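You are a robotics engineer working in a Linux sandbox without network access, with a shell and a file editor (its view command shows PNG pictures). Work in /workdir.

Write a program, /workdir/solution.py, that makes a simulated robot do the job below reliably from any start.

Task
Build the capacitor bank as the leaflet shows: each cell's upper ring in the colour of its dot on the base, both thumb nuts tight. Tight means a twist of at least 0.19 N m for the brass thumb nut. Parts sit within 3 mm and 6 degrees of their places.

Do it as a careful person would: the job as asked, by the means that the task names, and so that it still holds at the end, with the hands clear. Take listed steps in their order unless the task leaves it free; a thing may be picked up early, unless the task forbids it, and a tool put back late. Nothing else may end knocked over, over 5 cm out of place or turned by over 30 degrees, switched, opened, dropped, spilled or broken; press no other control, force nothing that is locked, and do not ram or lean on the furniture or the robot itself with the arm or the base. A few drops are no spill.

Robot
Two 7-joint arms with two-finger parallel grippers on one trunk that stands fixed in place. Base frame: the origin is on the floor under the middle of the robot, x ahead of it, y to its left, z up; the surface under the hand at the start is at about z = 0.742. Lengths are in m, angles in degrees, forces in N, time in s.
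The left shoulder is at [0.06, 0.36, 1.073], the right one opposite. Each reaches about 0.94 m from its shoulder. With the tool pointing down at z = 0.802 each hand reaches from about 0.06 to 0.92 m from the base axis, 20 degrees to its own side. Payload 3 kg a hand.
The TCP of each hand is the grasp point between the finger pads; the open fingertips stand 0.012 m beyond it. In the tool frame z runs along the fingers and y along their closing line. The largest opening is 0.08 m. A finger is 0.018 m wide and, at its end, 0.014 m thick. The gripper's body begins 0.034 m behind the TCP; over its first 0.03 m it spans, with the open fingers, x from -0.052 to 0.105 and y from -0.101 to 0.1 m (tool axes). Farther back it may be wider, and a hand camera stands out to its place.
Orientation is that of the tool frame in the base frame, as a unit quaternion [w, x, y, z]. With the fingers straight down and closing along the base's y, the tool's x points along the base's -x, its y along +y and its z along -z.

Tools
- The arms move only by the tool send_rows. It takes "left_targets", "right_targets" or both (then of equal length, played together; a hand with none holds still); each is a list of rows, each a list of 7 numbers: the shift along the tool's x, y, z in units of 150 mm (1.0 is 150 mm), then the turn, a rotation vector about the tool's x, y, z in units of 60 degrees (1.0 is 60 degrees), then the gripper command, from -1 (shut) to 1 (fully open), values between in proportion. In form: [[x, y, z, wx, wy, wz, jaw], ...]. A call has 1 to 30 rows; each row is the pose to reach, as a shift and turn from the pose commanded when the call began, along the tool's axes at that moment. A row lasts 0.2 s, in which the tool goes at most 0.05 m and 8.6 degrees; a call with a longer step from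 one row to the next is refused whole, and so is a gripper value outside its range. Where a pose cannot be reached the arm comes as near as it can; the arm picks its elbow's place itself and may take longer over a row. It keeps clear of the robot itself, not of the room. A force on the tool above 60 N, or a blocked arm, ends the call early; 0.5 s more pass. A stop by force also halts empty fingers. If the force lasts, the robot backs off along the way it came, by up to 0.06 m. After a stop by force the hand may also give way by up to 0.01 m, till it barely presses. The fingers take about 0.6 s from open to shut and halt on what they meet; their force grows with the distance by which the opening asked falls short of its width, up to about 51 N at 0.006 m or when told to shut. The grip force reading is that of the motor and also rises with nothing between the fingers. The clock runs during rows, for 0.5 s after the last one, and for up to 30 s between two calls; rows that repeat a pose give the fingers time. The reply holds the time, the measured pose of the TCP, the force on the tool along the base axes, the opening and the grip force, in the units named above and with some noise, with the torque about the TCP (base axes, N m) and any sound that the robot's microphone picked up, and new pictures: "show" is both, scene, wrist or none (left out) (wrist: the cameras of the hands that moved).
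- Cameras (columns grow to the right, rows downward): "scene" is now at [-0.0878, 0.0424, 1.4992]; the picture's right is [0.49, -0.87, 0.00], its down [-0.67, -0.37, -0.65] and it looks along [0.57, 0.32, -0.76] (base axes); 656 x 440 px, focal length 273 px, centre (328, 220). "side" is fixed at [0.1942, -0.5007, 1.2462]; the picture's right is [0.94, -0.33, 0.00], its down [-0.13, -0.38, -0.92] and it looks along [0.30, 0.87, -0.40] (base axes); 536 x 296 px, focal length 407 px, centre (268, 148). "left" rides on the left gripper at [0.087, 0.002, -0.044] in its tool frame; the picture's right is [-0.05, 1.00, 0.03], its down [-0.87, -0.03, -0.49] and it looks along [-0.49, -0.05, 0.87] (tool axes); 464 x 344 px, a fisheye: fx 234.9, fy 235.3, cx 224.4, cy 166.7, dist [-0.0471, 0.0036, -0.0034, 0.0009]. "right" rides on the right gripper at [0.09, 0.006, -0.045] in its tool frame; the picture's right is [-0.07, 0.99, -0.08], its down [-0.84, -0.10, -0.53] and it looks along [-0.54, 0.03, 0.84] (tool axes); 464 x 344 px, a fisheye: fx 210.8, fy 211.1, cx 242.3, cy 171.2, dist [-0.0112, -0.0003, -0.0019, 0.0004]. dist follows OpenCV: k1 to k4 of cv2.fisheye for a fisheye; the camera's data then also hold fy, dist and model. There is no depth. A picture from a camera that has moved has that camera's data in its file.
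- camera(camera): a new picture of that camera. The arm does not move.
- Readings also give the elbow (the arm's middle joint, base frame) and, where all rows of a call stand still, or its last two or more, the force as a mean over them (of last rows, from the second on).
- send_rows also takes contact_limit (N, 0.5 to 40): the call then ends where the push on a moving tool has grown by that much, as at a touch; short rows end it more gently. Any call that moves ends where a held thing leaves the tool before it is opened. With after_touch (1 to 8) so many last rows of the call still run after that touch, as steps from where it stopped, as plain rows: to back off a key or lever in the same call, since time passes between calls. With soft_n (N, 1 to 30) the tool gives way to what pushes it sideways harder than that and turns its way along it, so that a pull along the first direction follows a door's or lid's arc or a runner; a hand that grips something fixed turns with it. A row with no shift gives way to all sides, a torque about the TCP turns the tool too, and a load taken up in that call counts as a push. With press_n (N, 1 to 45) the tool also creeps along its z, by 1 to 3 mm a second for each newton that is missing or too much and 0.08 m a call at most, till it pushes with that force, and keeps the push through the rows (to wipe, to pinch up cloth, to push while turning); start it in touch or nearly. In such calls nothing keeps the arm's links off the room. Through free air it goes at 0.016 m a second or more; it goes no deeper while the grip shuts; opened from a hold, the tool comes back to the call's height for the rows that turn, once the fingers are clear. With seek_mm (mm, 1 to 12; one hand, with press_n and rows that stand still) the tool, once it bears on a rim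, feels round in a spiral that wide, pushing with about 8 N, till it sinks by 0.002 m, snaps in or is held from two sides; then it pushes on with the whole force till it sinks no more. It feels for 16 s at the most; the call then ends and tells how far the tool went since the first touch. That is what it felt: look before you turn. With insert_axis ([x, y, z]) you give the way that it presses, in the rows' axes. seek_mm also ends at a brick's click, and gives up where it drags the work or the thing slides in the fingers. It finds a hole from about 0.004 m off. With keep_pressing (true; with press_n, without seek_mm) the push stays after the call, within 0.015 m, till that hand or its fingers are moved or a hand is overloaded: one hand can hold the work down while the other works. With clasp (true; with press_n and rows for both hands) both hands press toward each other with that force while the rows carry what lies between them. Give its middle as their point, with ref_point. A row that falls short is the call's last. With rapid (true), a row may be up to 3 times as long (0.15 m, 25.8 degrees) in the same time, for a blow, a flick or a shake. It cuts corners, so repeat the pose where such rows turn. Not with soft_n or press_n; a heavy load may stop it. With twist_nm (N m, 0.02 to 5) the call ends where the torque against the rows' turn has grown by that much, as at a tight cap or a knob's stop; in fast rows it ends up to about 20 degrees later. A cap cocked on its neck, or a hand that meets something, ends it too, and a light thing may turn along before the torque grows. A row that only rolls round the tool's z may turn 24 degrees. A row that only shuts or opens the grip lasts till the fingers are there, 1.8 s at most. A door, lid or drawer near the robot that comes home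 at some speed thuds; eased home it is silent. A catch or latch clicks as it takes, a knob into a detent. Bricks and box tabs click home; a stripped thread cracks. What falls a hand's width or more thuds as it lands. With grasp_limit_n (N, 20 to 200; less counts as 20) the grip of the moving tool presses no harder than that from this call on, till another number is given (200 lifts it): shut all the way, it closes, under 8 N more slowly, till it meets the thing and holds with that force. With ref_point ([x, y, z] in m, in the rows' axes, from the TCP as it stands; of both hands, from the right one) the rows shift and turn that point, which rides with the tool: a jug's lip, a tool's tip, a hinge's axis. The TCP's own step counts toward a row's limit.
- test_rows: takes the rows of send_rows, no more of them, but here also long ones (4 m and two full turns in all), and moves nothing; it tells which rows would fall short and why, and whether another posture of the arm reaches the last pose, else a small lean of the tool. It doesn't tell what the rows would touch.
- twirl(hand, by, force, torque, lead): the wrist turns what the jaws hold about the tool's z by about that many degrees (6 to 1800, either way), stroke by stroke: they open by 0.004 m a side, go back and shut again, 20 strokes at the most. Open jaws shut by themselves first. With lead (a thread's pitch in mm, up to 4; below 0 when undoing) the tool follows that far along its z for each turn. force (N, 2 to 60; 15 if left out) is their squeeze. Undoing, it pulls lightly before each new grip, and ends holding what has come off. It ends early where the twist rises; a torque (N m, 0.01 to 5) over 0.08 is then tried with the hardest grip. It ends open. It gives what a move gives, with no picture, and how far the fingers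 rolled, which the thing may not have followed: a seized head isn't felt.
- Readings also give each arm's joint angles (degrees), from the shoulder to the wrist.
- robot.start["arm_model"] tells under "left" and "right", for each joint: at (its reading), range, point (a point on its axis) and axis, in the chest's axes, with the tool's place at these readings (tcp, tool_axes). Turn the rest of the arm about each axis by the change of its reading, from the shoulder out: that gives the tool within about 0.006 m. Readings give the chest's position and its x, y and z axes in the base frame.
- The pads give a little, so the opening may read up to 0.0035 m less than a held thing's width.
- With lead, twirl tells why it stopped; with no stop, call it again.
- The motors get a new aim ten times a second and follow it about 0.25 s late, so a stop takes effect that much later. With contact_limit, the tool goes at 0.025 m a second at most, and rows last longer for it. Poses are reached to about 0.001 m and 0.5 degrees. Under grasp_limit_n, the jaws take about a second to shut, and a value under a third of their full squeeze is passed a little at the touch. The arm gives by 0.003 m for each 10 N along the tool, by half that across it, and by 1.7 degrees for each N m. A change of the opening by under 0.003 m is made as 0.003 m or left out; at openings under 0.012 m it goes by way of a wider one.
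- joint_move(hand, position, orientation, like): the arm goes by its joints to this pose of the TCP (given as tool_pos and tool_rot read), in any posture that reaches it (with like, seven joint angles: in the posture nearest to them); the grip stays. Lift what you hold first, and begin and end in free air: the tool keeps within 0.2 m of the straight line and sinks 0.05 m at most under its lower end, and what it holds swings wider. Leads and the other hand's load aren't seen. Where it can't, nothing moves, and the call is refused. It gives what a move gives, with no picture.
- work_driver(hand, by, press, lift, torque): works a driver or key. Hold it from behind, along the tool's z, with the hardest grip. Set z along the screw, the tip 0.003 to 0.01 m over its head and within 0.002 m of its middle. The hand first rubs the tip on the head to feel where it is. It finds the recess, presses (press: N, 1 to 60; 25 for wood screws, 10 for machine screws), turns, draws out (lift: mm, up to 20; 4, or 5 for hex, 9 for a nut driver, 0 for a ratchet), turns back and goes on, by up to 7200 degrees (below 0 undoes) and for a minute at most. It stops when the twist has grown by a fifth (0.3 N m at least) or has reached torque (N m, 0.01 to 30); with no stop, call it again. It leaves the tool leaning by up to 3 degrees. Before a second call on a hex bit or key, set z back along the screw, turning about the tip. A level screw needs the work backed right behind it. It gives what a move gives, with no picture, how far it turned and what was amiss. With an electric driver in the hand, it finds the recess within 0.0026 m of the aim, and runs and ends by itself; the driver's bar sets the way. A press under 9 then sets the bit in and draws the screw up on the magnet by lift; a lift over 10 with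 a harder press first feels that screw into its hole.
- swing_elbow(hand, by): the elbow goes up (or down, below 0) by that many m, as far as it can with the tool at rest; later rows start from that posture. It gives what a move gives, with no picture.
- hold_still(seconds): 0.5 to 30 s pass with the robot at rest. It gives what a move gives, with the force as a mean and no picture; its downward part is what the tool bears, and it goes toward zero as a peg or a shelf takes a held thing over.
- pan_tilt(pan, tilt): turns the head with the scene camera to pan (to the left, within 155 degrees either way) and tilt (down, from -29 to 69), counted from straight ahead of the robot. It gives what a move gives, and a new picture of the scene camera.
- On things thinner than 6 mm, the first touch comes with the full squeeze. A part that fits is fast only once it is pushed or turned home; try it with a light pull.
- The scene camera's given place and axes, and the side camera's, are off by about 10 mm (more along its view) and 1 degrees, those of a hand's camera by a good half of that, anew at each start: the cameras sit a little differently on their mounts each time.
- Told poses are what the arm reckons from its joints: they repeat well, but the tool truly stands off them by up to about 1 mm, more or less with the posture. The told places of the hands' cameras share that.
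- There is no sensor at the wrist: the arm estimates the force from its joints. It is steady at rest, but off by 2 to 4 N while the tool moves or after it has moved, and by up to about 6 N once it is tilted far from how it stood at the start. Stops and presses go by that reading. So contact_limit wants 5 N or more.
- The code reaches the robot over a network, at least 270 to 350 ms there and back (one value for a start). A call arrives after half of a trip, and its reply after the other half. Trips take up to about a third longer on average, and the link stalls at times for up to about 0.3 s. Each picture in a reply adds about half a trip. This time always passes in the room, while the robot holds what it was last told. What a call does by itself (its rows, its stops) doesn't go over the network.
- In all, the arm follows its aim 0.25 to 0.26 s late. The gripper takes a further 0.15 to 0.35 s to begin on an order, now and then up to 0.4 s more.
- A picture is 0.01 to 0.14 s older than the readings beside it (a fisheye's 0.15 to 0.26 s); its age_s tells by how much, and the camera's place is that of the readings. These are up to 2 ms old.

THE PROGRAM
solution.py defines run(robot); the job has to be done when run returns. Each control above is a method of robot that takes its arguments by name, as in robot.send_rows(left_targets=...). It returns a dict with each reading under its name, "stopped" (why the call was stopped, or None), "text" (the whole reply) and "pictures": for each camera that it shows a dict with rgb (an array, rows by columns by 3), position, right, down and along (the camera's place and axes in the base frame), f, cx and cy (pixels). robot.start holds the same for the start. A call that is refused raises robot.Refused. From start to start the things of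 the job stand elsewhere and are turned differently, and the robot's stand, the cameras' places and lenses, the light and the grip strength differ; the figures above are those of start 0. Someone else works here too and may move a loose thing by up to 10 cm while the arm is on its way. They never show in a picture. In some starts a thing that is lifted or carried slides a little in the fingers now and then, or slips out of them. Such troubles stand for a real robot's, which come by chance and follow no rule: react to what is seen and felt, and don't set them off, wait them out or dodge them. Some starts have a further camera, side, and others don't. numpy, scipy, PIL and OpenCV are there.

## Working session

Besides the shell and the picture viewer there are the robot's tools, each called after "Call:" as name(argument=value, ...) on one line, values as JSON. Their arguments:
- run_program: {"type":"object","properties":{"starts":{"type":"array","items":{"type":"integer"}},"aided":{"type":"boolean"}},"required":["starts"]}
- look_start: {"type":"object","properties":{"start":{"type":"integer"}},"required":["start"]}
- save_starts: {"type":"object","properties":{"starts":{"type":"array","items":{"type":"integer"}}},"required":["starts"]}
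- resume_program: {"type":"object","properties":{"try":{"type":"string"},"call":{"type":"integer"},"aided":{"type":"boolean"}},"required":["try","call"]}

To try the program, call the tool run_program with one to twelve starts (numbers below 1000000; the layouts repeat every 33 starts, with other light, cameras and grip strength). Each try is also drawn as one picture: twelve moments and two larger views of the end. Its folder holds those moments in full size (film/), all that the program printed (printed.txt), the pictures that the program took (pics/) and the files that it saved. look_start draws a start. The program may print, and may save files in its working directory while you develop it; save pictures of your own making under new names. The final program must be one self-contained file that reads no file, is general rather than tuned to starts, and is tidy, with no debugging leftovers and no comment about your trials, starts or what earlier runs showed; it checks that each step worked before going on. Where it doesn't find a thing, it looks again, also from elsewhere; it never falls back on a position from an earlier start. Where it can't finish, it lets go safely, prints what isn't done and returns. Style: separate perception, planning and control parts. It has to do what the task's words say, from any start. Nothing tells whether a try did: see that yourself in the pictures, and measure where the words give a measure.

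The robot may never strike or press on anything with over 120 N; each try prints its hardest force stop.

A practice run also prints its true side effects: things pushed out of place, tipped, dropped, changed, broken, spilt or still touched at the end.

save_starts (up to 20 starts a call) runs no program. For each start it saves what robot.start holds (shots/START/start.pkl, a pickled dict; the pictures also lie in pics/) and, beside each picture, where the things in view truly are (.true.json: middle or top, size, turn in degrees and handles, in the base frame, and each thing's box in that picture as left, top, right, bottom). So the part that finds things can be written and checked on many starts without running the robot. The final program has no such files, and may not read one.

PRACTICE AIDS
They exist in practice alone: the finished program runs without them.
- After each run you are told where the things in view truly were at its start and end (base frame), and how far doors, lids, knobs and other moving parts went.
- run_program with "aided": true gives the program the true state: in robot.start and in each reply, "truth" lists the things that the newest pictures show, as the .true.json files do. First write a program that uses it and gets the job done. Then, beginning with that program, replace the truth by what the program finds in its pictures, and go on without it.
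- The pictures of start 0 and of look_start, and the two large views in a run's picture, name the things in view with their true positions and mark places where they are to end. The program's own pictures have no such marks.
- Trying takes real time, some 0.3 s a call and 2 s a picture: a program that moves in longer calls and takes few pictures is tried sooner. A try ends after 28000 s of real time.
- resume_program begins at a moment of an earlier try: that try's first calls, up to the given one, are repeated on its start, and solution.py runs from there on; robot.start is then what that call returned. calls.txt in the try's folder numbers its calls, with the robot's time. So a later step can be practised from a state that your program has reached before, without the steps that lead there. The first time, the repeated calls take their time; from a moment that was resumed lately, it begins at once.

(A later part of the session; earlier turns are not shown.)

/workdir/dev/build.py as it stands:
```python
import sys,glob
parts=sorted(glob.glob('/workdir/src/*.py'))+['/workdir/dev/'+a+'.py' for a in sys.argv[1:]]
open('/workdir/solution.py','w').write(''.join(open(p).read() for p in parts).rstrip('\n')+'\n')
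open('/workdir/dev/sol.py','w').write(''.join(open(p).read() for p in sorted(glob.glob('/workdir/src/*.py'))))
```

```bash
cd /workdir; cat src/g_plan.py
```

```text
# ======================================================================================
# Planning: grips, transfers, outlooks and routes
# ======================================================================================

GAPS = np.array([14, 10, 7, 4]) * MM  # how much wider than a part the fingers may open
EASY_REACH = 0.76


@dataclass
class Grip:
    """A way to hold a part: the tool's pose in the part's frame. Only a final grip can build the part in."""
    tool: np.ndarray
    width: float
    cost: float
    final: bool = True
    askew_cost: float = 8  # of taking the part a little askew, so that the closing fingers have to turn it


def grips_for(kind, shape, eye):
    mm, (long, wide, thick) = shape.unit, np.array(SIZES[kind]) * shape.unit

    def from_above(lowest, pitch, x=0.0, yaw=0):
        height = lowest + FINGERTIP * np.cos(np.radians(pitch)) + 9 * MM * abs(np.sin(np.radians(pitch)))
        return pose([x, 0, height], tool_rotation(yaw, pitch))

    def pinch(point, pitch, short, yaw=0.0):
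        return pose(point, tool_rotation(yaw, pitch)) @ pose(-short * MM * Z)

    if kind == "cell":
        grips = [Grip(pinch(along * mm * Z, pitch, short), wide, 0.004 * abs(along) + 0.2 * short)
                 for pitch in range(-175, 180, 10) for along in (-26, -16, 0, 16, 26) for short in (2, 7)]
        grips += [Grip(pinch(along * mm * Z, pitch, 9, yaw), wide, 8, False)  # the very tips reach farthest
                  for pitch in (-100, -90, -80, 80, 90, 100) for along in (-20, 0, 20) for yaw in (-3.5, 3.5)]
        grips += [Grip(pose(rotation=turn(Y, pitch)) @ pose(20 * mm * Z, TOOL_DOWN), wide, 0.3) for pitch in (0, 180)]
        for lying in pose(rotation=turn(X, [90, -90])):  # from end to end: over the terminals, or across from rim to rim
            grips.append(Grip(lying @ from_above(9 * mm, 0), CELL_BODY * mm + MM, 3, False, 25))
            grips += [Grip(lying @ pinch(0 * Z, pitch, 4, yaw), CELL_DIAGONAL * mm, cost, False, np.inf)
                      for yaw, cost in ((27, 7), (-27, 7), (21, 9), (-21, 9)) for pitch in range(-40, 41, 20)]
        grips = [grip for grip in grips if grip.width + 3 * MM < MAX_OPENING]
    elif kind == "nut":
        grips = [Grip(from_above(-1.5 * mm, pitch), wide, abs(pitch) / 90, pitch == 0) for pitch in range(-50, 51, 10)]
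        grips += [Grip(pinch(-1.5 * mm * Z, pitch, 7), wide, 4, False) for pitch in (-158, -154, -90, -68, -64, 42, 90, 180)]  # when fallen
    elif kind in POSTS:
        grips = [Grip(from_above(-4 * mm, pitch), 9.8 * mm, abs(pitch) / 90) for pitch in range(-64, 65, 8)]
        grips += [Grip(pinch(-8 * mm * Z, pitch, 7), wide, 4, False) for pitch in (-108, -86, -82, 60, 63, 86, 108)]  # when fallen, by the foot
    elif kind == "link":
        grips = [Grip(from_above(0.3 * MM - thick / 2, pitch), wide, abs(pitch) / 15) for pitch in range(-30, 31, 10)]
        grips += [Grip(from_above(0.3 * MM - thick / 2, pitch, yaw=90), long, 1.5, False) for pitch in range(-30, 46, 15)]
    else:
        grips = [Grip(from_above(1.5 * MM - thick / 2, pitch, x * MM), wide, abs(pitch) / 15 + abs(x) / 40)
                 for pitch in range(-30, 31, 10) for x in range(-42, 43, 7)]
    if kind == "frame":  # with a finger in each of the middle holes
        grips += [Grip(from_above(1.5 * MM - thick / 2, pitch, yaw=90), 10 * mm, 1 + abs(pitch) / 15) for pitch in (-10, 0, 10)]
    clear = clearance(shape.solids, np.array([grip.tool for grip in grips]), PALM) > 5 * MM
    if kind == "bar":  # one of its holes has to show, or a slide along it would go unseen
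        hole = np.array([[SEATS[5] + x, 0, 4] for x in (-7, 10)]) * mm
        clear &= [eye.shows(carry(inverse(grip.tool), hole), wide).all() for grip in grips]
    return list(itertools.compress(grips, clear))


@dataclass
class Stations:
    """For each grip, the best way for one arm to hold a part that is at some pose."""
    grips: list
    costs: np.ndarray
    tools: np.ndarray


@dataclass
class Transfer:
    """One arm takes a part and sets it down: into its slot or, with no slot, on the bench to be taken anew."""
    cost: float
    arm: "Arm"
    part: Part
    grip: Grip
    take: np.ndarray
    leave: np.ndarray
    slot: Slot = None
    tries: int = 0  # troubles since the part was taken
    spin: np.ndarray = None  # which way round the part goes into its slot

    def __lt__(self, other):
        return self.cost < other.cost

    def holds_as_planned(self):
        return is_near(inverse(self.arm.held), self.grip.tool, 4 * MM)


@dataclass
class Stroke:
    """How an arm turns a nut: it rolls by so many degrees about a middle pose, which is given in the base's frame."""
    arm: "Arm"
    sweep: float
    middle: np.ndarray
    width: float


def finger_gaps(solids, tools, width):
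    """How much wider than a part the fingers can open at each tool pose, with some room left round them."""
    gaps = np.zeros(len(tools))
    for gap in GAPS:
        if not gaps.all():
            gaps[gaps == 0] = gap * (clearance(solids, shifted(tools[gaps == 0], 3 * MM * Z), finger_balls(width + gap, gap / 4)) > 0)
    return gaps


def way_out(tool):
    """The steepest direction in which open fingers slide off a part."""
    return unit(Z - tool[2, 1] * tool[:3, 1])


def squeeze_cost(room, least, plenty):
    return np.where(room < least, np.inf, (1 - ramp(room, least, plenty)) ** 2)


def least_cost(stations):
    return min(of_arm.costs.min() for of_arm in stations.values())


def slots_for(part, parts, slots):
    """The slots that a part may have: a cell leaves those alone that standing cells fit as they stand."""
    slots = [slot for slot in slots if slot.kind == part.kind]

    def spare(tilt):
        standing = [other for other in parts if other is not part and abs(angle_between(other.frame[:3, 2], Z) - tilt) < 30]
        return sum(slot.tilt == tilt for slot in slots) > len(standing)

    return [slot for slot in slots if part.kind != "cell" or spare(slot.tilt)] or slots


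class Planner:
    """Chooses how the arms reach things, by trying out many poses of the tool."""

    def __init__(self, scene, arms):
        self.scene, self.arms = scene, arms
        self.failures = []  # tool poses that did not work
        self.foreseen = []  # solids that are not there yet
        self.random = np.random.default_rng(0)

    def obstacles(self, without=None):
        columns = [Solid(pose(arm.kinematics.shoulder - 0.2 * Z), (0.1, 0.1, 0.3), True) for arm in self.arms]
        return self.scene.solids(without) + columns + self.foreseen

    @lru_cache(maxsize=None)
    def grips(self, arm, kind):
        return grips_for(kind, self.scene.shapes[kind], arm.eye)

    def posture_costs(self, arm, tools, solids, least_room, seed=None):
        """How awkward each tool pose is for the arm (infinite: out of reach), and the joints for it."""
        joints, reached = arm.kinematics.solve(tools, seed)
        costs = (2 * squeeze_cost(arm.kinematics.spare(joints), -1, 18) + 0.3 * joints[:, 2] ** 2
                 + 3 * squeeze_cost(ball_clearance(solids, *arm.kinematics.link_balls(joints)), least_room, AMPLE))
        return np.where(reached, costs, np.inf), joints

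    def descent_costs(self, arm, tools, solids):
        """How awkward it is for the arm to come straight down to each tool pose without changing its posture."""
        costs, joints = self.posture_costs(arm, tools, solids, 5 * MM)
        good = np.isfinite(costs)
        if good.any():
            more, raised = self.posture_costs(arm, shifted(tools[good], 0.11 * Z), solids, 5 * MM, joints[good])
            costs[good] += 0.3 * more + 6 * squeeze_cost(-abs(raised - joints[good])[:, ::2].max(1), -0.7, -0.25)
        return costs

    def pose_costs(self, arm, tools, width, gap, solids):
        """How awkward it is to come down to each tool pose, for a part of this width and the gap wished for."""
        tests = [lambda t: np.where(angle_between(t[:, :3, 2], -Z) < 66, (angle_between(t[:, :3, 2], -Z) / 50) ** 2, np.inf),
                 lambda t: np.where(arm.kinematics.shortfall(t) < 0, 0, np.inf),
                 lambda t: np.where(clearance(solids, shifted(t, 1.5 * MM * Z), finger_balls(width + GAPS[-1])) > 0.2 * MM, 0, np.inf),
                 lambda t: 3 * squeeze_cost(clearance(solids, t, PALM), 1.5 * MM, 14 * MM),
                 lambda t: 4 * squeeze_cost(finger_gaps(solids, t, width), MM, gap),
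                 lambda t: self.descent_costs(arm, t, solids)]
        costs = np.zeros(len(tools))
        for test in tests:
            if np.isfinite(costs).any():
                costs[np.isfinite(costs)] += test(tools[np.isfinite(costs)])
        return costs + self.failure_costs(tools)

    def failure_costs(self, tools):
        """Keeps plans away from the tool poses that did not work."""
        marks = PALM[::200, :3]
        return sum(4 * ramp(length(carry(tools, marks) - carry(failed, marks), axis=-1).max(1), 0.08, 0.01) for failed in self.failures)

    def allows(self, plan, tool):
        """Whether the arm of a transfer can let go at another pose than planned."""
        return np.isfinite(self.pose_costs(plan.arm, tool[None], plan.grip.width, GAPS[2], self.obstacles(plan.part))[0])

    def stations(self, arm, grips, part, frame, taking):
        """Tries every grip in every way in which it fits the part at this pose, and a little askew for taking it."""
        solids, spins = self.obstacles(part), pose(rotation=turn(Z, np.arange(0, 360, 180 if part.kind in PLATES else 10)))
        tools = frame @ spins @ np.array([grip.tool for grip in grips])[:, None]
        axis, skews = Z, np.zeros(1)
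        if taking and part.kind == "cell" and abs(frame[2, 2]) < 0.5:
            skews = np.array([0, -14, 14, -27, 27])
        elif taking and part.kind in PLATES:
            axis, skews = frame[:3, 0], np.array([0, -4, 4, -9, 9])
        tools = np.concatenate([pose(tools[..., :3, 3], turn(axis, skew) @ tools[..., :3, :3]) for skew in skews], axis=1)
        costs = np.array([np.where(skews, grip.askew_cost + 3 * abs(skews) / max(skews.max(), 1), 0) for grip in grips]).repeat(len(spins), 1)
        widths = np.array([grip.width for grip in grips])
        for width in np.unique(widths):
            chosen, gap = widths == width, GAPS[0 if taking else 2]
            costs[chosen] += self.pose_costs(arm, tools[chosen].reshape(-1, 4, 4), width, gap, solids).reshape(-1, costs.shape[1])
        if not taking:  # the dots show best from in front of the base
            costs += 0.2 * (1 + tools[..., :3, 0] @ self.scene.base[:3, 1])
        best = np.arange(len(grips)), costs.argmin(1)
        return Stations(grips, costs[best], tools[best])

    def both_arms(self, part, frame, taking):
        return {arm: self.stations(arm, self.grips(arm, part.kind), part, frame, taking) for arm in self.arms}

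    @staticmethod
    def cheapest(part, takes, leaves, slot):
        """The best transfer, given the arms' stations at its two ends."""
        options = []
        for arm, take in takes.items():
            costs = take.costs + leaves[arm].costs + [grip.cost if grip.final or not slot else np.inf for grip in take.grips]
            k = int(np.argmin(costs))
            options.append(Transfer(costs[k] + 0.4 * arm.parked, arm, part, take.grips[k], take.tools[k], leaves[arm].tools[k], slot))
        return min(options)

    def into_slots(self, part, takes, goals):
        return min(self.cheapest(part, takes, leaves, slot) for slot, leaves in goals.items())

    def transfer(self, wishes):
        """The best way of one of the parts into one of its slots, by way of a free spot on the bench if need be."""
        leaves, options = {}, []
        for part, slots in wishes.items():
            leaves.update({slot: self.both_arms(part, slot.pose(self.scene), False) for slot in slots if slot not in leaves})
            takes, goals = self.both_arms(part, part.frame, True), {slot: leaves[slot] for slot in slots}
            options.append((least_cost(takes), part, takes, goals))
        best = min(self.into_slots(*option[1:]) for option in options)
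        for least, part, takes, goals in sorted(options, key=first):
            for tried, spot in enumerate(self.free_spots(part) if best.cost > least + 7 else []):
                onward = self.into_slots(part, self.both_arms(part, spot, True), goals).cost + 2
                if onward + least < best.cost:
                    relay = self.cheapest(part, takes, self.both_arms(part, spot, False), None)
                    best = min(best, replace(relay, cost=relay.cost + onward))
                if best.cost < least + 7 + 0.5 * tried:
                    break
        return best

    def choose(self, slots):
        """The next transfer toward these slots.

        What lies loose on the bank goes first; then come lying cells, while there is room to tip them in.
        """
        scene, parts = self.scene, [part for kind in dict.fromkeys(slot.kind for slot in slots) for part in self.scene.loose(kind)]

        def rank(part):
            return not scene.is_on_bank(part), abs(part.frame[2, 2]) > 0.5

        for _, group in itertools.groupby(sorted(parts, key=rank), rank):
            plan = self.transfer({part: slots_for(part, parts, slots) for part in group})
            if np.isfinite(plan.cost):
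                return plan
        for plan in (self.righting(part) for part in parts if part.kind in (*POSTS, "nut") and part.frame[2, 2] < 0.5):
            if plan:
                return plan
        raise Trouble(f"no {slots[0].kind} can be brought into its place")

    def righting(self, part):
        """A transfer that tips a fallen post or nut so far that it drops upright (a flipped nut: onto its rim).

        Where there is no room for that, it only brings the part to a free spot. None if there is no way.
        """
        takes, tilt = self.both_arms(part, part.frame, True), angle_between(part.frame[:3, 2], Z)
        for tipped, fall in ((76, 9 * MM), (0, 2 * MM)):
            ways = [self.cheapest(part, takes, self.both_arms(part, shifted(spot, fall * Z), False), None)
                    for spot in self.free_spots(part, max(tilt - tipped, 0))]
            if ways and np.isfinite(min(ways).cost):
                return replace(min(ways), tries=1)
        return None

    def clearing(self, part):
        """A transfer to a free spot for a part that the finished bank would wall in, or None."""
        scene, takes, ways = self.scene, self.both_arms(part, part.frame, True), []
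        self.foreseen = [Solid(scene.base, np.array([SEATS[5] + 17.5, 17.5, 82]) * scene.unit)]
        later = least_cost(self.both_arms(part, part.frame, True))
        if later > least_cost(takes) + 3:
            ways = [self.cheapest(part, takes, self.both_arms(part, spot, False), None) for spot in self.free_spots(part)]
        self.foreseen = []
        return min((way for way in ways if way.cost < later), default=None)

    def base_shift(self):
        """The short way by which to draw the loose base nearer, if the arms would hardly reach its ends."""
        rods = carry(self.scene.base, np.outer(RODS, X) * self.scene.unit)
        spans = np.min([length((rods - arm.kinematics.shoulder)[:, :2], axis=1) for arm in self.arms], axis=0)
        return -np.clip(spans.max() - EASY_REACH, 0, 0.032) * self.scene.base[:3, 1]

    def onward(self, plan, slots):
        """A new way for a part as it now lies in the fingers: into one of the slots, else to a free spot, else back."""
        arm, part, grips = plan.arm, plan.part, [replace(plan.grip, tool=inverse(plan.arm.held))]

        def way_to(frame, slot):
            takes = {arm: Stations(grips, np.zeros(1), plan.take[None])}
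            return self.cheapest(part, takes, {arm: self.stations(arm, grips, part, frame, False)}, slot)

        def choices():
            yield [way_to(slot.pose(self.scene), slot) for slot in slots if slot.kind == part.kind], np.inf
            if not plan.slot:
                yield [way_to(plan.leave @ inverse(plan.grip.tool), None)], 4
            for fall in (0, 4 * MM, 9 * MM):  # the fingertips may stand out under the part
                yield [way_to(shifted(spot, fall * Z), None) for spot in self.free_spots(part)], np.inf

        for ways, most in choices():
            if ways and min(ways).cost < most:
                return replace(min(ways), tries=plan.tries)
        return replace(plan, grip=grips[0], leave=plan.take, slot=None)

    def free_spots(self, part, tilt=None):
        """Poses in which a part could rest for a while: on the mat, the roomiest and handiest first, or in the tray."""
        scene, stance = self.scene, turn(X, STANCES[part.kind][0][0] if tilt is None else tilt)
        height = -(scene.shapes[part.kind].edges[:, 0] @ stance[2]).min()
        points = Area(scene.mat, (-0.3, 0.36), (-0.18 if part.kind in BEAMS else -0.15, 0.15)).grid(0.01, [height]).reshape(-1, 3)
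        yaws = [90, 270, 60, 300, 120, 240, 0, 180] if stance[2, 2] < 0.99 else [0, 45, 90, 135] if part.kind == "link" else [0]
        frames = pose(points[:, None], scene.mat[:3, :3] @ turn(Z, yaws) @ stance).reshape(-1, 4, 4)
        others = [solid for solid in self.obstacles(part) if solid is not scene.fixtures["bench"]]
        spans = np.array([length(frames[:, :2, 3] - arm.kinematics.shoulder[:2], axis=1) for arm in self.arms])
        costs = (3 * squeeze_cost(clearance(others, frames, scene.shapes[part.kind].balls[::4]), 8 * MM, AMPLE)
                 + 10 * ((spans - 0.55) ** 2).sum(0) + 0.05 * np.tile(np.arange(len(yaws)), len(points)))
        for _ in range(12):
            if np.isfinite(costs.min()):
                spot = frames[np.argmin(costs)]
                yield spot
                costs += 3 * (length(frames[:, :3, 3] - spot[:3, 3], axis=1) < 0.07) * (abs(frames - spot)[:, :3, :3].max((1, 2)) < 0.1)
        for place in scene.tray_places() if part.kind == "cell" else []:
            if all(length((other.frame - place)[:2, 3]) > 0.058 for other in scene.parts if other is not part):
                yield place

    def outlooks(self, arm, points, heights):
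        """Free poses from which the camera sees all the points: their costs, the tool's poses and the joints."""
        count, middle, solids, draw = 4000, points.mean(0), self.obstacles(), self.random.uniform
        tools = pose(middle + draw([-0.22, -0.22, heights[0]], [0.22, 0.22, heights[1]], (count, 3)),
                     tool_rotation(heading(middle - arm.kinematics.shoulder) + draw(-110, 110, count), draw(-35, 35, count), draw(-25, 25, count)))
        tools = tools[arm.eye.shows(carry(inverse(tools), points), MAX_OPENING).all(1)]
        tools = tools[angle_between((tools @ arm.eye.mount)[:, None, :3, 3] - points, Z).max(1) < 57][:900]
        tools = tools[clearance(solids, tools, np.vstack([PALM, finger_balls(MAX_OPENING)])) > 0.025]
        if not len(tools):
            return np.zeros(0), tools, np.zeros((0, 7))
        costs, joints = self.posture_costs(arm, tools, solids, 0.025)
        return costs[costs < 1.5], tools[costs < 1.5], joints[costs < 1.5]

    def views_of(self, arm, point, reach, height, count):
        """Up to so many stops (tool pose, joints) from which the camera sees a point from different sides."""
        points = point + np.array([X, Y, Z, -X, -Y, -Z, 0 * Z]) * [reach, reach, 0.04]
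        costs, tools, joints = self.outlooks(arm, points, (height - 0.02, height + 0.02))
        sides, stops, now = (tools @ arm.eye.mount)[:, :3, 3] - point, [], arm.joints
        costs = costs + (angle_between(sides, Z) / 35) ** 2
        for _ in range(min(count, len(tools))):
            k = np.argmin(costs + 0.4 * abs(joints - now).max(1))
            stops.append((tools[k], joints[k]))
            costs, now = costs + 4 * ramp(angle_between(sides, sides[k]), 42, 0), joints[k]
        return stops

    def calibration_stops(self, arm, count):
        sized = resized(self.scene.base, self.scene.scale)
        dots = np.vstack([carry(sized, DOTS[::5] * MM) + 0.018 * side for side in (X, Y, -X, -Y)] + [carry(sized, DOTS * MM)])
        _, tools, joints = self.outlooks(arm, dots, (0.14, 0.28))
        chosen = most_telling(arm.eye, tools, sized, count) if len(tools) else []
        return [(tools[k], joints[k]) for k in sorted(chosen, key=lambda k: joints[k, 6])]

    def standoff(self, arm, tool, body, without, seed=None):
        """A stop over a tool pose, where the hand and its load are above the work and well clear of everything."""
        lowest = (carry(tool, body[:, :3])[:, 2] - body[:, 3]).min()
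        level = self.scene.base[2, 3] + ROD_HEIGHT * self.scene.unit + 0.03
        offsets = lattice(*[[0, -0.03, 0.03, -0.06, 0.06]] * 2, [0, 0.04, 0.08]).reshape(-1, 3)
        tools, solids = shifted(tool, offsets + max(level - lowest, 0) * Z), self.obstacles(without)
        costs, joints = self.posture_costs(arm, tools, solids, 0, arm.kinematics.solve(tool[None], seed)[0])
        costs += 15 * length(offsets, axis=1) + 20 * (1 - ramp(clearance(solids, tools, body), 0, 0.025))
        if not np.isfinite(costs.min()):
            raise Trouble("there is no room for the arm")
        return tools[np.argmin(costs)], joints[np.argmin(costs)]

    def route(self, arm, stop, body, without):
        """Stops (tool pose, joints) between which the joints can swing straight, ending at the given one."""
        kinematics, solids = arm.kinematics, self.obstacles(without)

        def room(start, end):
            path = np.linspace(start, end, 3 + int(np.degrees(abs(end - start).max()) / 4))
            return np.minimum(clearance(solids, kinematics.forward(path)[0], body), ball_clearance(solids, *kinematics.link_balls(path)))

        direct = room(arm.joints, stop[1])
        needed = min(0.018, direct[0] - 2 * MM, direct[-1] - 2 * MM)
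        if direct.min() >= needed:
            return [stop]
        seeds = arm.joints + self.random.uniform(0, 1, (100, 1)) * (stop[1] - arm.joints)
        offsets = self.random.uniform([-1, -1, 0], [1, 1, 1], (100, 3)) * np.linspace(0.04, 0.25, 100)[:, None]
        tools = shifted(kinematics.forward(seeds)[0], offsets)
        joints, reached = kinematics.solve(tools, seeds)
        early, late = [], []
        for via in zip(tools[reached], joints[reached]):
            there, onward = (room(end, via[1]).min() >= needed for end in (arm.joints, stop[1]))
            if there and onward:
                return [via, stop]
            early, late = early + [via] * int(there), late + [via] * int(onward)
        for one, other in itertools.product(early[:15], late[:15]):
            if room(one[1], other[1]).min() >= needed:
                return [one, other, stop]
        raise Trouble("there is no clear way for the arm")

    def stroke(self, slot):
        """The best way to turn the nut of a slot, with the fingers clear of the post and the elbow clear of the room."""
        solids, seat, options = self.obstacles(slot.part), slot.seat(self.scene), []
        for arm, sweep in itertools.product(self.arms, (120, 90, 60)):
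            grip = min(self.grips(arm, "nut"), key=lambda grip: grip.cost)
            tools = np.array([seat @ pose(rotation=turn(Z, np.arange(0, 360, 10) + yaw)) @ grip.tool
                              for yaw in np.linspace(sweep / 2, -sweep / 2, 7)])
            costs, joints = self.posture_costs(arm, tools[3], solids, 3 * MM)
            costs += 240 / sweep + 0.4 * arm.parked + self.failure_costs(tools[3])
            for row in tools:
                costs += 0.3 * self.posture_costs(arm, row, solids, 8 * MM, joints)[0]
                costs += squeeze_cost(clearance(solids, row, np.vstack([PALM, finger_balls(grip.width + GAPS[2])])), 0, 4 * MM)
            options.append((costs.min(), Stroke(arm, sweep, inverse(self.scene.base) @ tools[3, np.argmin(costs)], grip.width)))
        cost, stroke = min(options, key=first)
        if not np.isfinite(cost):
            raise Trouble(f"there is no room to turn the {slot.name}")
        return stroke

    def parking(self, arm):
        """A stop high in front of the arm's own shoulder, out of the other arm's way."""
        ahead = heading(self.scene.mat[:3, 1]) - 5 if arm.side == "left" else -25
        tool = pose(arm.kinematics.shoulder + turn(Z, ahead) @ [0.32, 0, 0.3], tool_rotation(ahead + 80 * (arm.side == "left")))
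        return tool, arm.kinematics.solve(tool[None])[0][0]
```

```bash
cd /workdir; cat dev/fallen.py dev/mock.py; export OMP_NUM_THREADS=1 OPENBLAS_NUM_THREADS=1; python3 dev/build.py rec; (timeout 550 python3 dev/fallen.py 1 > v/fallen1.txt 2>&1 &) ; (timeout 550 python3 dev/fallen.py 5 > v/fallen5.txt 2>&1 &)
```

```text
"""fallen.py layouts: can posts that lie / nuts that are flipped be built in?"""
from why import *
rng=np.random.default_rng(1)
for n in sys.argv[1:]:
  for kind,stance,step in (('red post',1,4),('black post',1,4),('nut',1,6),('nut',2,6)):
    for rep in range(2):
        J=job_for(n); fill(J,step); S=J.scene; p=S.loose(kind)[0]; tilt,h=STANCES[kind][stance]
        for _ in range(100):
            f=S.mat@pose([rng.uniform(-.1,.35),rng.uniform(-.17,.1),h*S.unit],turn(Z,rng.uniform(0,360))@turn(X,tilt))
            if clearance([s for s in S.solids(p) if s is not S.fixtures['bench']],f[None],S.shapes[kind].balls)[0]>.012: break
        p.frame=f; t=time.time(); print(n,kind,tilt,carry(inverse(S.base),f[:3,3])*1e3,round(heading(f[:3,2])),play(J,step+1),'%ds'%(time.time()-t),flush=True)
from tplan2 import *
import sol
rng=np.random.default_rng(int(sys.argv[3])); P=float(sys.argv[2])
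class Mock:
    class Refused(Exception): pass
    def setup(s,J): s.J=J; s.A={a.side:a for a in J.arms}; s.T={a.side:a.tool for a in J.arms}; s.Q={a.side:a.joints for a in J.arms}; s.W={k:.08 for k in s.T}; s.n=0; s.t=0
    def reply(s):
        r={'stopped':None}; s.n+=1; s.t+=.9
        for k,t in s.T.items(): r.update({k+'_tool_pos':t[:3,3],k+'_tool_rot':np.roll(Rotation.from_matrix(t[:3,:3]).as_quat(),1),k+'_joint angles':np.degrees(s.Q[k]),k+'_force':[0,0,0],k+'_moment':[0,0,rng.uniform(0,.6)*(s.W[k]<.029)],k+'_grip_width':s.W[k]})
        return r
    def send_rows(s,**kw):
        k='left' if 'left_targets' in kw else 'right'; rows=np.array(kw[k+'_targets']); full=np.r_[np.zeros((1,7)),rows]
        d=length(np.diff(full[:,:3],axis=0),axis=1)*.15; assert d.max()<.05 and length(np.diff(full[:,3:6],axis=0),axis=1).max()*60<(24 if d.max()<1e-6 else 8.6)
        s.t+=np.maximum(d/.025 if 'contact_limit' in kw else 0*d,.2).sum()
        s.T[k]=s.T[k]@pose(rows[-1,:3]*.15,turn(rows[-1,3:6],60)); s.Q[k]=s.A[k].kinematics.solve(s.T[k][None],s.Q[k])[0][0]; w=(rows[-1,6]+1)*.04
        s.W[k]=.025*S.scale if w<.026*S.scale and all(x.part for x in J.steps[-1]) else w if w>0 else s.J.plan.grip.width-.001 if s.W[k]>0 and rng.random()>P/8 else 0
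        p=s.J.plan
        if p and p.slot and p.arm.load and p.arm.side==k: s.T[k]=shifted(s.T[k],max((p.slot.pose(S)-s.T[k]@p.arm.held)[2,3],0)*Z*S.is_on_bank(p.part))
        return s.reply()
    def joint_move(s,hand,position,like,orientation):
        s.t+=abs(s.Q[hand]-np.radians(like)).max()/.75; s.T[hand]=pose(position,Rotation.from_quat(np.roll(orientation,-1)).as_matrix()); s.Q[hand]=np.radians(like); return s.reply()
    def twirl(s,hand,**k): s.W[hand]=.035; s.T[hand]=shifted(s.T[hand],(s.J.plan.leave-s.T[hand])[2,3]*Z); return dict(s.reply(),stopped='the twist reached the torque that was asked',text='')
    def camera(s,camera):
        s.n+=1; s.t+=.4; p=dict(s.start['pictures'][camera]); c=s.T[camera]@s.A[camera].eye.told_mount; p.update(position=c[:3,3],right=c[:3,0],down=c[:3,1],along=c[:3,2]); return {'pictures':{camera:p}}
rb=Mock(); J=job_for(sys.argv[1],rb); rb.setup(J); S=J.scene; ok=lambda:rng.random()>P
HOME=[(p,p.frame) for p in S.parts]
def review(v,a):
    for p,f in HOME:
        if p not in S.parts: p.frame=f; S.parts.append(p)
S.see_resting=lambda p,v:p.frame if ok() else None; S.see_nut=lambda p,s,v:p.frame if ok() else None; S.see_held=lambda p,h,s,v:(h if ok() else pose([.003,0,.002],turn(Y,3))@h) if ok() else None
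S.see_bank=lambda v:v if ok() else []; S.see_placed=lambda p,pl,v:p.frame if ok() else None; S.review=review; J.lookout.survey=lambda:None
try: J.do()
except Trouble as t: print('GIVE UP',t)
J.wind_down(); print(rb.n,'calls',round(rb.t),'s')
```

```bash
cd /workdir; cat src/e_find.py
```

```text
# ======================================================================================
# Perception: finding things
# ======================================================================================

# How a part may rest: the tilt of its z and the height of its middle (mm).
STANCES = {"link": [(0, 3)], "frame": [(0, 4.5)], "bar": [(0, 4)], "cell": [(90, 17.5), (0, 39), (180, 39)],
           "red post": [(0, 11), (108, 7.7)], "black post": [(0, 11), (108, 7.7)], "nut": [(0, 6.5), (180, 6.5), (90, 13)]}
MAIN_PAINT = {"link": "copper", "frame": "dark", "bar": "white", "cell": "blue",
              "red post": "brass", "black post": "brass", "nut": "brass"}
GROUNDS = np.array([0, 14.5, 7, 22]) * MM  # the bench, the base or the board's rails, a flat part, the tray
# How a hand at work may have shifted or turned the loose base.
DRAGS = np.r_[pose(lattice(*[[0, -7 * MM, 7 * MM]] * 2, [0]).reshape(-1, 3)), pose(rotation=turn(Z, [3, -3, -6, -10, -15]))]
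SURE = 0.22


@dataclass
class Area:
    """A rectangle on the bench top: ranges of x and y in a level frame."""
    frame: np.ndarray
    x: tuple
    y: tuple

    def grid(self, step, heights=(0.0,)):
        return carry(self.frame, lattice(np.arange(*self.x, step), np.arange(*self.y, step), heights))

    def holds(self, points):
        x, y, _ = np.moveaxis(carry(inverse(self.frame), points), -1, 0)
        return (self.x[0] < x) & (x < self.x[1]) & (self.y[0] < y) & (y < self.y[1])


def best_views(views, point, count, screens=()):
    """The nearest views that look down on a point."""
    good = [v for v in views if angle_between(v.place - point, Z) < 66 and v.shows(point, screens)]
    return sorted(good, key=lambda v: length(v.place - point))[:count]


def likeness(shape, frames, views, screens=(), swapped=False):
    """For each of a stack of poses, how well the colours there agree with each of the shape's paints (0 to 1)."""
    spots, paints = shape.painted_spots
    if swapped:
        paints = np.array([PAINTS.index({"red": "black", "black": "red"}.get(paint, paint)) for paint in PAINTS])[paints]
    points, normals = carry(frames, spots[:, 0]), spots[:, 1] @ frames[:, :3, :3].transpose(0, 2, 1)
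    groups, agreed, total = np.equal.outer(paints, np.unique(paints)).astype(float), 0, 1e-6
    for view in views:
        looks, seen = view.paint_at(points, paints)
        weight = np.maximum((unit(view.place - points) * normals).sum(-1), 0) * (view.shows(points, screens) if screens else seen)
        agreed, total = agreed + (looks * weight) @ groups, total + weight @ groups
    return np.average(np.sqrt(agreed / total), -1, np.minimum(total, 8)) ** 2 if views else np.zeros(len(frames))


def colour_seeds(views, area, paint, solids, count):
    """Places in space that have this paint in the views that show them, the clearest first."""
    points = area.grid(5 * MM, np.array([6, 13, 20, 28, 37, 47, 58, 70, 84, 98, 112]) * MM)
    total, weights, witnesses = 0, 2.0, 0
    for view in views:
        looks, seen = view.paint_at(points, PAINTS.index(paint))
        weight = seen / ((points - view.place) ** 2).sum(-1)
        total, weights, witnesses = total + looks * weight, weights + weight, witnesses + seen
    score = total / weights * (witnesses > 1)
    likely = score > 0.1
    score[likely] *= np.min([solid.distance(points[likely]) for solid in solids], axis=0) > 3 * MM
    return points[tuple(peaks(ndimage.gaussian_filter(score, (1.4, 1.4, 0.6)), (7, 7, 9), 0.2, count).T)]


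def search_colours(shape, seed, tilt, lowest, views):
    """The pose near a seed, at this tilt and with its middle not under the lowest, whose colours agree best."""
    rng, reach = np.random.default_rng(1), length(shape.spots[:, 0], axis=1).max()
    spread = np.array([0.25 * reach, 0.25 * reach, 0.2 * reach, 25])
    trials = np.c_[seed + rng.normal(size=(250, 3)) * spread[:3], rng.uniform(0, 360, 250)]
    for _ in range(6):
        trials[:, 2] = np.maximum(trials[:, 2], lowest)
        frames = pose(trials[:, :3], turn(Z, trials[:, 3]) @ turn(X, tilt))
        scores = likeness(shape, frames, views)
        best, spread = np.argsort(-scores)[:8], spread * 0.65
        trials = np.repeat(trials[best], 8, axis=0) + rng.normal(size=(64, 4)) * spread
    return scores[best[0]], frames[best[0]]


def guess_by_colour(kind, shape, views, area, solids):
    guesses = []
    for seed in colour_seeds(views, area, MAIN_PAINT[kind], solids, 14):
        near = best_views(views, seed, 4, solids)
        found = [search_colours(shape, seed, tilt, area.frame[2, 3] + height * shape.unit, near) for tilt, height in STANCES[kind]]
        guesses += [guess for score, guess in found if score > max(0.2, 0.6 * max(other for other, _ in found))]
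    return guesses


def guess_by_outline(shape, paint, views, area, ground, yaws, count, step=2 * MM):
    """Level poses, standing so high over the bench, in which the edges and the paint of a flat top show best."""
    rim, face = shape.top
    points = area.grid(step, [ground + face[0, 2] - shape.spots[:, 0, 2].min()])[:, :, 0]
    edges, painted, weights = 0, 0, 2.0
    for view in views:
        colours, (looks, seen) = np.log(view.colours(points) + 10), view.paint_at(points, PAINTS.index(paint))
        slope = cv2.Sobel(colours, -1, 0, 1) + 1j * cv2.Sobel(colours, -1, 1, 0)
        weight = seen / ((points - view.place) ** 2).sum(-1)
        edges = edges + weight * (slope ** 2).sum(-1) / ((abs(slope) ** 2).sum(-1) + 0.6)
        painted, weights = painted + weight * looks, weights + weight
    size = [fft.next_fast_len(n + 40) for n in edges.shape]
    edges, painted = (fft.fft2((image / weights).astype(np.complex64), size) for image in (edges, painted))

    def mean_under(spectrum, offsets, values):
        stencil = np.zeros_like(spectrum)
        np.add.at(stencil, tuple((np.rint(offsets[:, :2] / step).astype(int) % size).T), values)
        return fft.ifft2(spectrum * fft.fft2(stencil).conj()).real[:len(points), :points.shape[1]] / len(offsets)

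    rotations = turn(Z, yaws)
    scores = [mean_under(edges, rim[:, 0] @ rotation.T, -(rim[:, 1] @ rotation.T @ [1, 1j, 0]) ** 2)
              * np.sqrt(abs(mean_under(painted, face @ rotation.T, 1)) + 0.03) for rotation in rotations]
    best = np.argmax(scores, 0)
    return [pose(points[i, j] - face[0, 2] * Z, area.frame[:3, :3] @ rotations[best[i, j]])
            for i, j in peaks(np.max(scores, 0), 7, 0.06, count)]


def settled(kind, shape, frame, bench):
    """The pose set exactly into its stance, and onto the bench, where it is nearly so."""
    axis = frame[:3, 2]
    for tilt, height in STANCES[kind]:
        if abs(angle_between(axis, Z) - tilt) < (1.5 if kind in BEAMS else 5):
            frame = pose(frame[:3, 3], turn(unit(np.cross(Z, axis)), tilt - angle_between(axis, Z)) @ frame[:3, :3])
            if frame[2, 3] < bench + (height + 2.5 * (height < 30)) * shape.unit:  # in the tray a cell stands a little higher
                frame[2, 3] = bench + height * shape.unit
    return frame


def sureness_of(shape, frame, support, views, screens, least_agreement=0.0):
    """From edges and colours; nil if the colours would agree better with red and black swapped."""
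    screens = list(screens) + [solid.moved(frame) for solid in shape.solids]
    agreed, swapped = (likeness(shape, frame[None], views, screens, swap)[0] for swap in (False, True))
    return support ** 2 * np.sqrt(max(agreed, least_agreement)) * (agreed > swapped - 1e-6)


def judge(kind, shape, guess, views, screens, bench):
    """Refines a guess in several views. Returns how sure it is that the part is there, and its pose."""
    frame, _ = fit(shape, guess, views, LEVEL * [1, 1, 8, 1, 1, 1], (6, 4, 3, 2) if kind == "cell" else (3, 2), screens)
    frame, support = fit(shape, settled(kind, shape, frame, bench), views, LEVEL, (2, 2), screens)
    if 0.4 < support < 0.8:
        tilted, more = fit(shape, frame, views, FREE, (4, 3, 3, 2, 2), screens)
        if more > support + (0.22 if kind == "link" else 0.1):
            frame, support = tilted, more - 0.05
    if kind == "cell" and not sureness_of(shape, frame, support, views, screens):
        frame = frame @ pose(rotation=turn(X, 180))
    return sureness_of(shape, frame, support, views, screens), settled(kind, shape, frame, bench)


def near_solids(solids, point, reach):
    return [solid for solid in solids if solid.distance(point) < reach]


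def find_parts(kind, shape, views, area, solids, hints, thorough):
    """Candidates (sureness, pose) for parts of a kind; unless thorough, only as such parts are laid out."""
    guesses, found = list(hints), []
    if kind != "cell":
        yaws = {"frame": np.arange(-90, 90, 1.5), "bar": np.arange(-90, 90, 1.5), "link": np.arange(-90, 90, 6)}.get(kind, [0])
        for ground in GROUNDS if thorough else GROUNDS[:2 if kind == "link" else 1]:
            guesses += guess_by_outline(shape, MAIN_PAINT[kind], views, area, ground, yaws, 4 + COUNTS[kind])
    if kind == "cell" or (thorough and kind not in BEAMS):
        guesses += guess_by_colour(kind, shape, views, area, solids)
    for guess in guesses:
        screens = near_solids(solids, guess[:3, 3], 0.1 + max(SIZES[kind]) * MM / 2)
        near = best_views(views, guess[:3, 3], 5, screens)
        if len(near) > 1 and likeness(shape, guess[None], near)[0] > 0.15:
            found.append(judge(kind, shape, guess, near, screens, area.frame[2, 3]))
    return found


def find_plate(shape, views, area, yaws):
    """The pose of a large dark plate that lies on the bench, or None."""
    guesses = guess_by_outline(shape, "dark", views, area, 0, yaws, 4, 3 * MM)
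    fits = [fit(shape, guess, views, LEVEL, (6, 4, 3, 2)) for guess in guesses]
    frame, support = max(fits, key=lambda result: result[1], default=(None, 0))
    return frame if support > 0.35 else None


def print_agreement(views, frame, x_range, y_range):
    """How well the views agree on fine detail, for each point of a grid on the x-y plane of a frame."""
    total, squares, count = 0, 1e-3, 0
    for view in views:
        points, colours = level_map(view, frame, x_range, y_range, 4 * MM)
        grey = np.log(colours.mean(-1) + 10)
        seen = view.paint_at(points, 0)[1]
        detail = np.clip(cv2.GaussianBlur(grey, (0, 0), 0.8) - cv2.GaussianBlur(grey, (0, 0), 3), -0.1, 0.1) * seen
        total, squares, count = total + detail, squares + detail ** 2, count + seen
    return (total ** 2 - squares) / (count * (count - 1) + 2)


def find_leaflet(views, mat):
    """The leaflet on its stand behind the mat, as a solid, or None: the plane in which the views agree on its print."""
    def plane(values):
        return mat @ pose(values[0] * Y, turn(Z, values[1]) @ turn(X, LEAFLET_LEAN))

    def agreement(values):
        return print_agreement(views, plane(values), (-0.26, 0.24), (0.02, 0.24)).mean()

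    best = max(lattice(np.arange(0.08, 0.3, 0.012), np.arange(-20, 21, 5)).reshape(-1, 2), key=agreement)
    for share in (0.5, 0.3, 0.15):
        best = max(best + share * lattice([-0.012, 0, 0.012], [-5, 0, 5]).reshape(-1, 2), key=agreement)
    columns = print_agreement(views, plane(best), (-0.4, 0.4), (0.05, 0.26)).mean(1)
    printed, _ = ndimage.label(ndimage.binary_closing(columns > 0.3 * np.percentile(columns, 80), np.ones(9)))
    span = -0.4 + 4 * MM * np.flatnonzero(printed == np.argmax(np.bincount(printed, printed > 0)))
    half_width = np.ptp(span) / 2 + 8 * MM
    if not 0.12 < half_width < 0.3:
        return None
    return Solid(plane(best) @ pose([span.mean(), 0.72 * half_width, -0.08]), (half_width, 0.72 * half_width, 0.08))


# ======================================================================================
# Perception: what is known of the bench
# ======================================================================================

@dataclass(eq=False)
class Part:
    kind: str
    frame: np.ndarray
    built_in: bool = False


class Scene:
    """The base, the fixtures round it, and the parts where they were last seen."""

    def __init__(self, base, scale):
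        self.begin(base, scale)

    def begin(self, base, scale):
        """Knows of nothing but the base, and is wary of where the fixtures may be."""
        self.base, self.scale, self.unit = base, scale, scale * MM
        self.shapes, self.base_shape = kit_shapes(scale), base_shape(scale)
        self.mat = base @ pose(-BASE_HEIGHT * self.unit * Z)
        self.bench = self.mat[2, 3]
        self.area = Area(self.mat, (-0.55, 0.55), (-0.35, 0.3))
        self.parts, self.hints = [], []  # hints: places into which a part may have dropped
        self.fixtures = {"bench": self.block((-1, -0.35, -0.05), (1.5, 1, 0)),
                         "wall": self.block((-1, -1, -1), (-0.3, 1, 2)),
                         "tray": self.block((-0.4, -0.2, 0), (-0.17, 0.2, 0.09)),
                         "instruments": self.block((0.38, -0.05, 0), (1.5, 1, 0.15)),
                         "leaflet": Solid(self.mat @ pose(0.06 * Y, turn(X, LEAFLET_LEAN)) @ pose(-0.2 * Z), (0.35, 0.38, 0.2))}

    def block(self, low, high):
        return Solid(self.mat @ pose(np.add(low, high) / 2), np.subtract(high, low) / 2)

    def around(self, point, reach):
        x, y, _ = carry(inverse(self.mat), point)
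        return Area(self.mat, (x - reach, x + reach), (y - reach, y + reach))

    def solids_of(self, part):
        return [solid.moved(part.frame) for solid in self.shapes[part.kind].solids]

    def solids(self, without=None):
        return (list(self.fixtures.values()) + [solid.moved(self.base) for solid in self.base_shape.solids]
                + [solid for part in self.parts if part is not without for solid in self.solids_of(part)])

    def loose(self, kind):
        return [part for part in self.parts if part.kind == kind and not part.built_in]

    def is_on_bank(self, part):
        return (abs(carry(inverse(self.base), part.frame[:3, 3])[:2]) < self.base_shape.solids[0].half[:2]).all()

    def missing(self):
        return [kind for kind, count in COUNTS.items() if sum(part.kind == kind for part in self.parts) < count]

    def find_fixtures(self, views):
        """Replaces the first wary guesses of the fixtures by what the views show. Tells whether all were found."""
        mat = find_plate(mat_shape(), views, self.area, np.arange(-30, 30, 0.5))
        if mat is None:
            return False
        self.mat = pose([*mat[:2, 3], self.bench], turn(Z, heading(mat[:3, 0])))
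        self.area = Area(self.mat, (-0.45, 0.52), (-0.23, 0.42))
        self.fixtures.update({name: self.block(*corners) for name, corners in FURNITURE.items()})
        leaflet = find_leaflet(views, self.mat)
        self.fixtures["leaflet"] = leaflet or self.fixtures["leaflet"]
        return self.find_tray(views, self.area) and leaflet is not None

    def find_tray(self, views, area):
        shape = tray_shape(self.scale)
        tray = find_plate(shape, views, area, np.arange(0, 180, 2))
        if tray is not None:
            self.fixtures["tray"] = shape.solids[0].moved(tray)
        return tray is not None

    def tray_places(self):
        """The poses of cells that stand in the tray's holes, either way up."""
        tray, height = self.fixtures["tray"], self.bench + CELL_IN_TRAY * self.unit
        return [pose([*carry(tray.frame, [x, y, 0])[:2], height], turn(X, tilt)) for x, y, _ in tray.holes for tilt in (0, 180)]

    def add_board(self):
        """The links' board lies under their row."""
        links = np.array([part.frame[:3, 3] for part in self.parts if part.kind == "link"])
        links = links[links[:, 2] > self.bench + 8 * MM]
        if len(links) > 1:
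            along = np.linalg.svd(links - links.mean(0))[2][0]
            middle = links.mean(0) - (3 * self.unit + 0.0125) * Z
            self.fixtures["board"] = Solid(pose(middle, turn(Z, heading(along))), (0.135, 0.02, 0.01))
            self.fixtures["board's foot"] = Solid(pose(middle - 5 * MM * Z, turn(Z, heading(along))), (0.14, 0.05, 0.01))

    def find_missing(self, views, area, thorough=False):
        """Adds the parts that are not known yet and show in the area."""
        for group in (["frame", "bar"], ["cell"], ["link"], ["nut", "red post", "black post"]):
            found = []
            for kind in [kind for kind in group if kind in self.missing()]:
                hints = [hint.frame for hint in self.hints if hint.kind == kind] + self.tray_places() * (kind == "cell")
                found += [(sureness, Part(kind, frame))
                          for sureness, frame in find_parts(kind, self.shapes[kind], views, area, self.solids(), hints, thorough)]
            for sureness, part in sorted(found, key=lambda candidate: -candidate[0]):
                if sureness > SURE and part.kind in self.missing() and self.has_room(part):
                    self.parts.append(part)

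    def has_room(self, part):
        """Whether a part could be there, on the bench and without sharing its place with another."""
        for other in self.parts:
            rise = other.frame[2, 3] - part.frame[2, 3]
            if other is not part and abs(rise) < 0.025 and (other.kind == part.kind or other.kind not in BEAMS):
                inside = carry(part.frame, 0.6 * self.shapes[part.kind].spots[:, 0]) + rise * Z
                if np.mean(np.min([solid.distance(inside) for solid in self.solids_of(other)], 0) < 0) > 0.25:
                    return False
        return self.fixtures["bench"].distance(np.r_[part.frame[:2, 3], self.bench - 0.01]) < 0

    def screens(self, frame, without=None, reach=0.3):
        return near_solids(self.solids(without), frame[:3, 3], reach)

    def see_part(self, part, guess, views, spread, reaches):
        """How sure it is that the part is near a guess, and its pose there."""
        shape, screens = self.shapes[part.kind], self.screens(guess, part)
        frame, support = fit(shape, guess, views, spread, reaches, screens)
        sureness = sureness_of(shape, frame, support, views, screens, 0.2 * (part.kind in ("link", "nut")))  # glare can bleach these
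        trace("see", part.kind, shape, guess, frame, views, screens, support, sureness)
        return sureness, frame

    def see_resting(self, part, views):
        """The pose of a part near where it was last seen, or None if the last view doesn't show it there.

        Only views from two places tell its height.
        """
        frame, turns = part.frame, part.kind in PLATES or abs(part.frame[2, 2]) < 0.9
        spread = np.array([5 * MM, 5 * MM, 0.1 * MM, 0.05, 0.05, 5 if turns else 0.01])
        views = [view for view in views if not self.fixtures["leaflet"].hides(view.place, frame[:3, 3])] or views
        if len(views) > 1:
            ray = views[0].place - frame[:3, 3]
            guesses = [shifted(frame, rise * MM * ray / ray[2]) for rise in (0, -3, 3, -6, 6)]
            _, frame = max((self.see_part(part, guess, views, spread * [1, 1, 10, 1, 1, 1], FINE) for guess in guesses), key=first)
            frame = settled(part.kind, self.shapes[part.kind], frame, self.bench)
        sureness, frame = max((self.see_part(part, frame, views[-1:], spread, reaches) for reaches in (FINE, COARSE)), key=first)
        return frame if sureness > 0.6 * SURE else None

    def see_placed(self, part, place, views):
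        """The pose of a part near its place, or None. It is taken to sit flat, unless the views speak against that."""
        flat_sureness, flat = self.see_part(part, place, views, SEATED, FINE)
        free_sureness, free = max((self.see_part(part, guess, views, FREE, FINE) for guess in (part.frame, shifted(place, 4 * MM * Z))), key=first)
        if max(flat_sureness, free_sureness) < 0.8 * SURE:
            return None
        return flat if flat_sureness > 0.72 * free_sureness else free

    def see_nut(self, nut, seat, view):
        """The pose of a nut on the rod over its seat, or None."""
        sureness, frame = max((self.see_part(nut, shifted(seat, rise * MM * Z), [view], UPRIGHT, (3, 2, 2)) for rise in (0, 2, 4, 6)), key=first)
        return frame if sureness > SURE else None

    def bank(self):
        """The base with all that is built on it, as one shape."""
        shape = Shape(quorum=150).join(self.base_shape, np.eye(4))
        for part in self.parts:
            if part.built_in:
                shape.join(self.shapes[part.kind], inverse(self.base) @ part.frame)
        return shape

    def loose_solids(self):
        return [solid for part in self.parts if not part.built_in for solid in self.solids_of(part)]

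    def should_show_bank(self, view):
        edges, _ = self.bank().facing(carry(inverse(self.base), view.place))
        return view.shows(carry(self.base, edges[:, 0]), self.loose_solids()).sum() > 250

    def see_bank(self, views):
        """Brings the bank to where the views show it, and the views into line with it. Returns those that show it."""
        bank, screens, seen = self.bank(), self.loose_solids(), []
        for view in views:
            hand = pose(view.tool[:3, 3])
            guesses = hand @ DRAGS @ inverse(hand) @ self.base
            frame, support = best_fit(bank, guesses, [view], DRIFT, COARSE, screens, hand, enough=0.55)
            trace("base", "base", bank, self.base, frame, [view], screens, support, 0)
            if support > (0.35 if is_near(frame, self.base, 3 * MM) else 0.5):
                seen.append((view, frame))
        if seen:
            self.move_base(np.mean([frame for _, frame in seen], axis=0))
        for view, frame in seen:
            view.drift = self.base @ inverse(frame) @ view.drift
        return [view for view, _ in seen]

    def find_bank(self, views):
        """Finds the bank, also if it has been moved a long way. Returns the views that show it."""
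        for view in views:
            found = find_base(view, self.base[:3, 3], 0.28)
            if found and abs(found[1] / self.scale - 1) < 0.03 and not is_near(found[0], self.base, 3 * MM):
                self.move_base(found[0])
        return self.see_bank(views)

    def move_base(self, frame):
        """The base can only slide on the bench; it takes along what is built on it."""
        frame = pose([*frame[:2, 3], self.base[2, 3]], turn(Z, heading(frame[:3, 0])))
        for part in self.parts:
            if part.built_in:
                part.frame = frame @ inverse(self.base) @ part.frame
        self.base = frame

    def see_held(self, part, held, slack, view):
        """The pose of a part in the tool's frame, or None. It is taken to lie as it did, unless the view speaks against that.

        Between the pads it can only slide and swivel, and twist by the slack of a grip that is askew.
        """
        if part.kind in POSTS:  # too little of a post shows past the fingers
            return held
        shape, tool, screens = self.shapes[part.kind], view.tool, self.screens(view.tool, part, 0.12)
        frame, support = fit(shape, tool @ held, [view], GRIPPED, (3, 2, 2), screens, tool)
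        trace("kept", part.kind, shape, tool @ held, frame, [view], screens, support, 0)
        if support < 0.78:
            spread = np.array([3 * MM, (0.3 + 0.1 * slack) * MM, 3 * MM, 0.3 + slack, 6, 0.3 + slack])
            slides = lattice([-6 * MM, 0, 6 * MM], [0], [-4 * MM, 0, 4 * MM, 8 * MM], [0], [-16, -8, 0, 8, 16], [0]).reshape(-1, 6)
            guesses = np.array([nudged(tool @ held, slide, tool) for slide in slides])
            guesses = [tool @ held, *guesses[np.argsort(-likeness(shape, guesses, [view]))[:12 * (support < 0.55)]]]
            slid, more = best_fit(shape, guesses, [view], spread, (20, 14, *COARSE) if slack > 3 else COARSE, screens, tool, enough=0.7)
            if more > support + 0.1:
                frame, support = slid, more
        trace("held", part.kind, shape, tool @ held, frame, [view], screens, support, 0)
        return inverse(tool) @ frame if support > 0.45 else None

    def review(self, views, area):
        """Forgets the loose parts that these views should show and don't, and finds what is missing in the area."""
        self.find_bank(views)
        if area.holds(self.fixtures["tray"].frame[:3, 3]):
            self.find_tray(views, self.around(self.fixtures["tray"].frame[:3, 3], 0.24))
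        for part in [part for part in self.parts if not part.built_in and area.holds(part.frame[:3, 3])]:
            screens = self.screens(part.frame, part)
            near = best_views(views, part.frame[:3, 3], 4, screens)
            if len(near) > 1:
                sureness, part.frame = judge(part.kind, self.shapes[part.kind], part.frame, near, screens, self.bench)
                if sureness < SURE:
                    self.parts.remove(part)
        for thorough in (False, True):
            self.find_missing(views, area, thorough)


def trace(*args):
    pass
```

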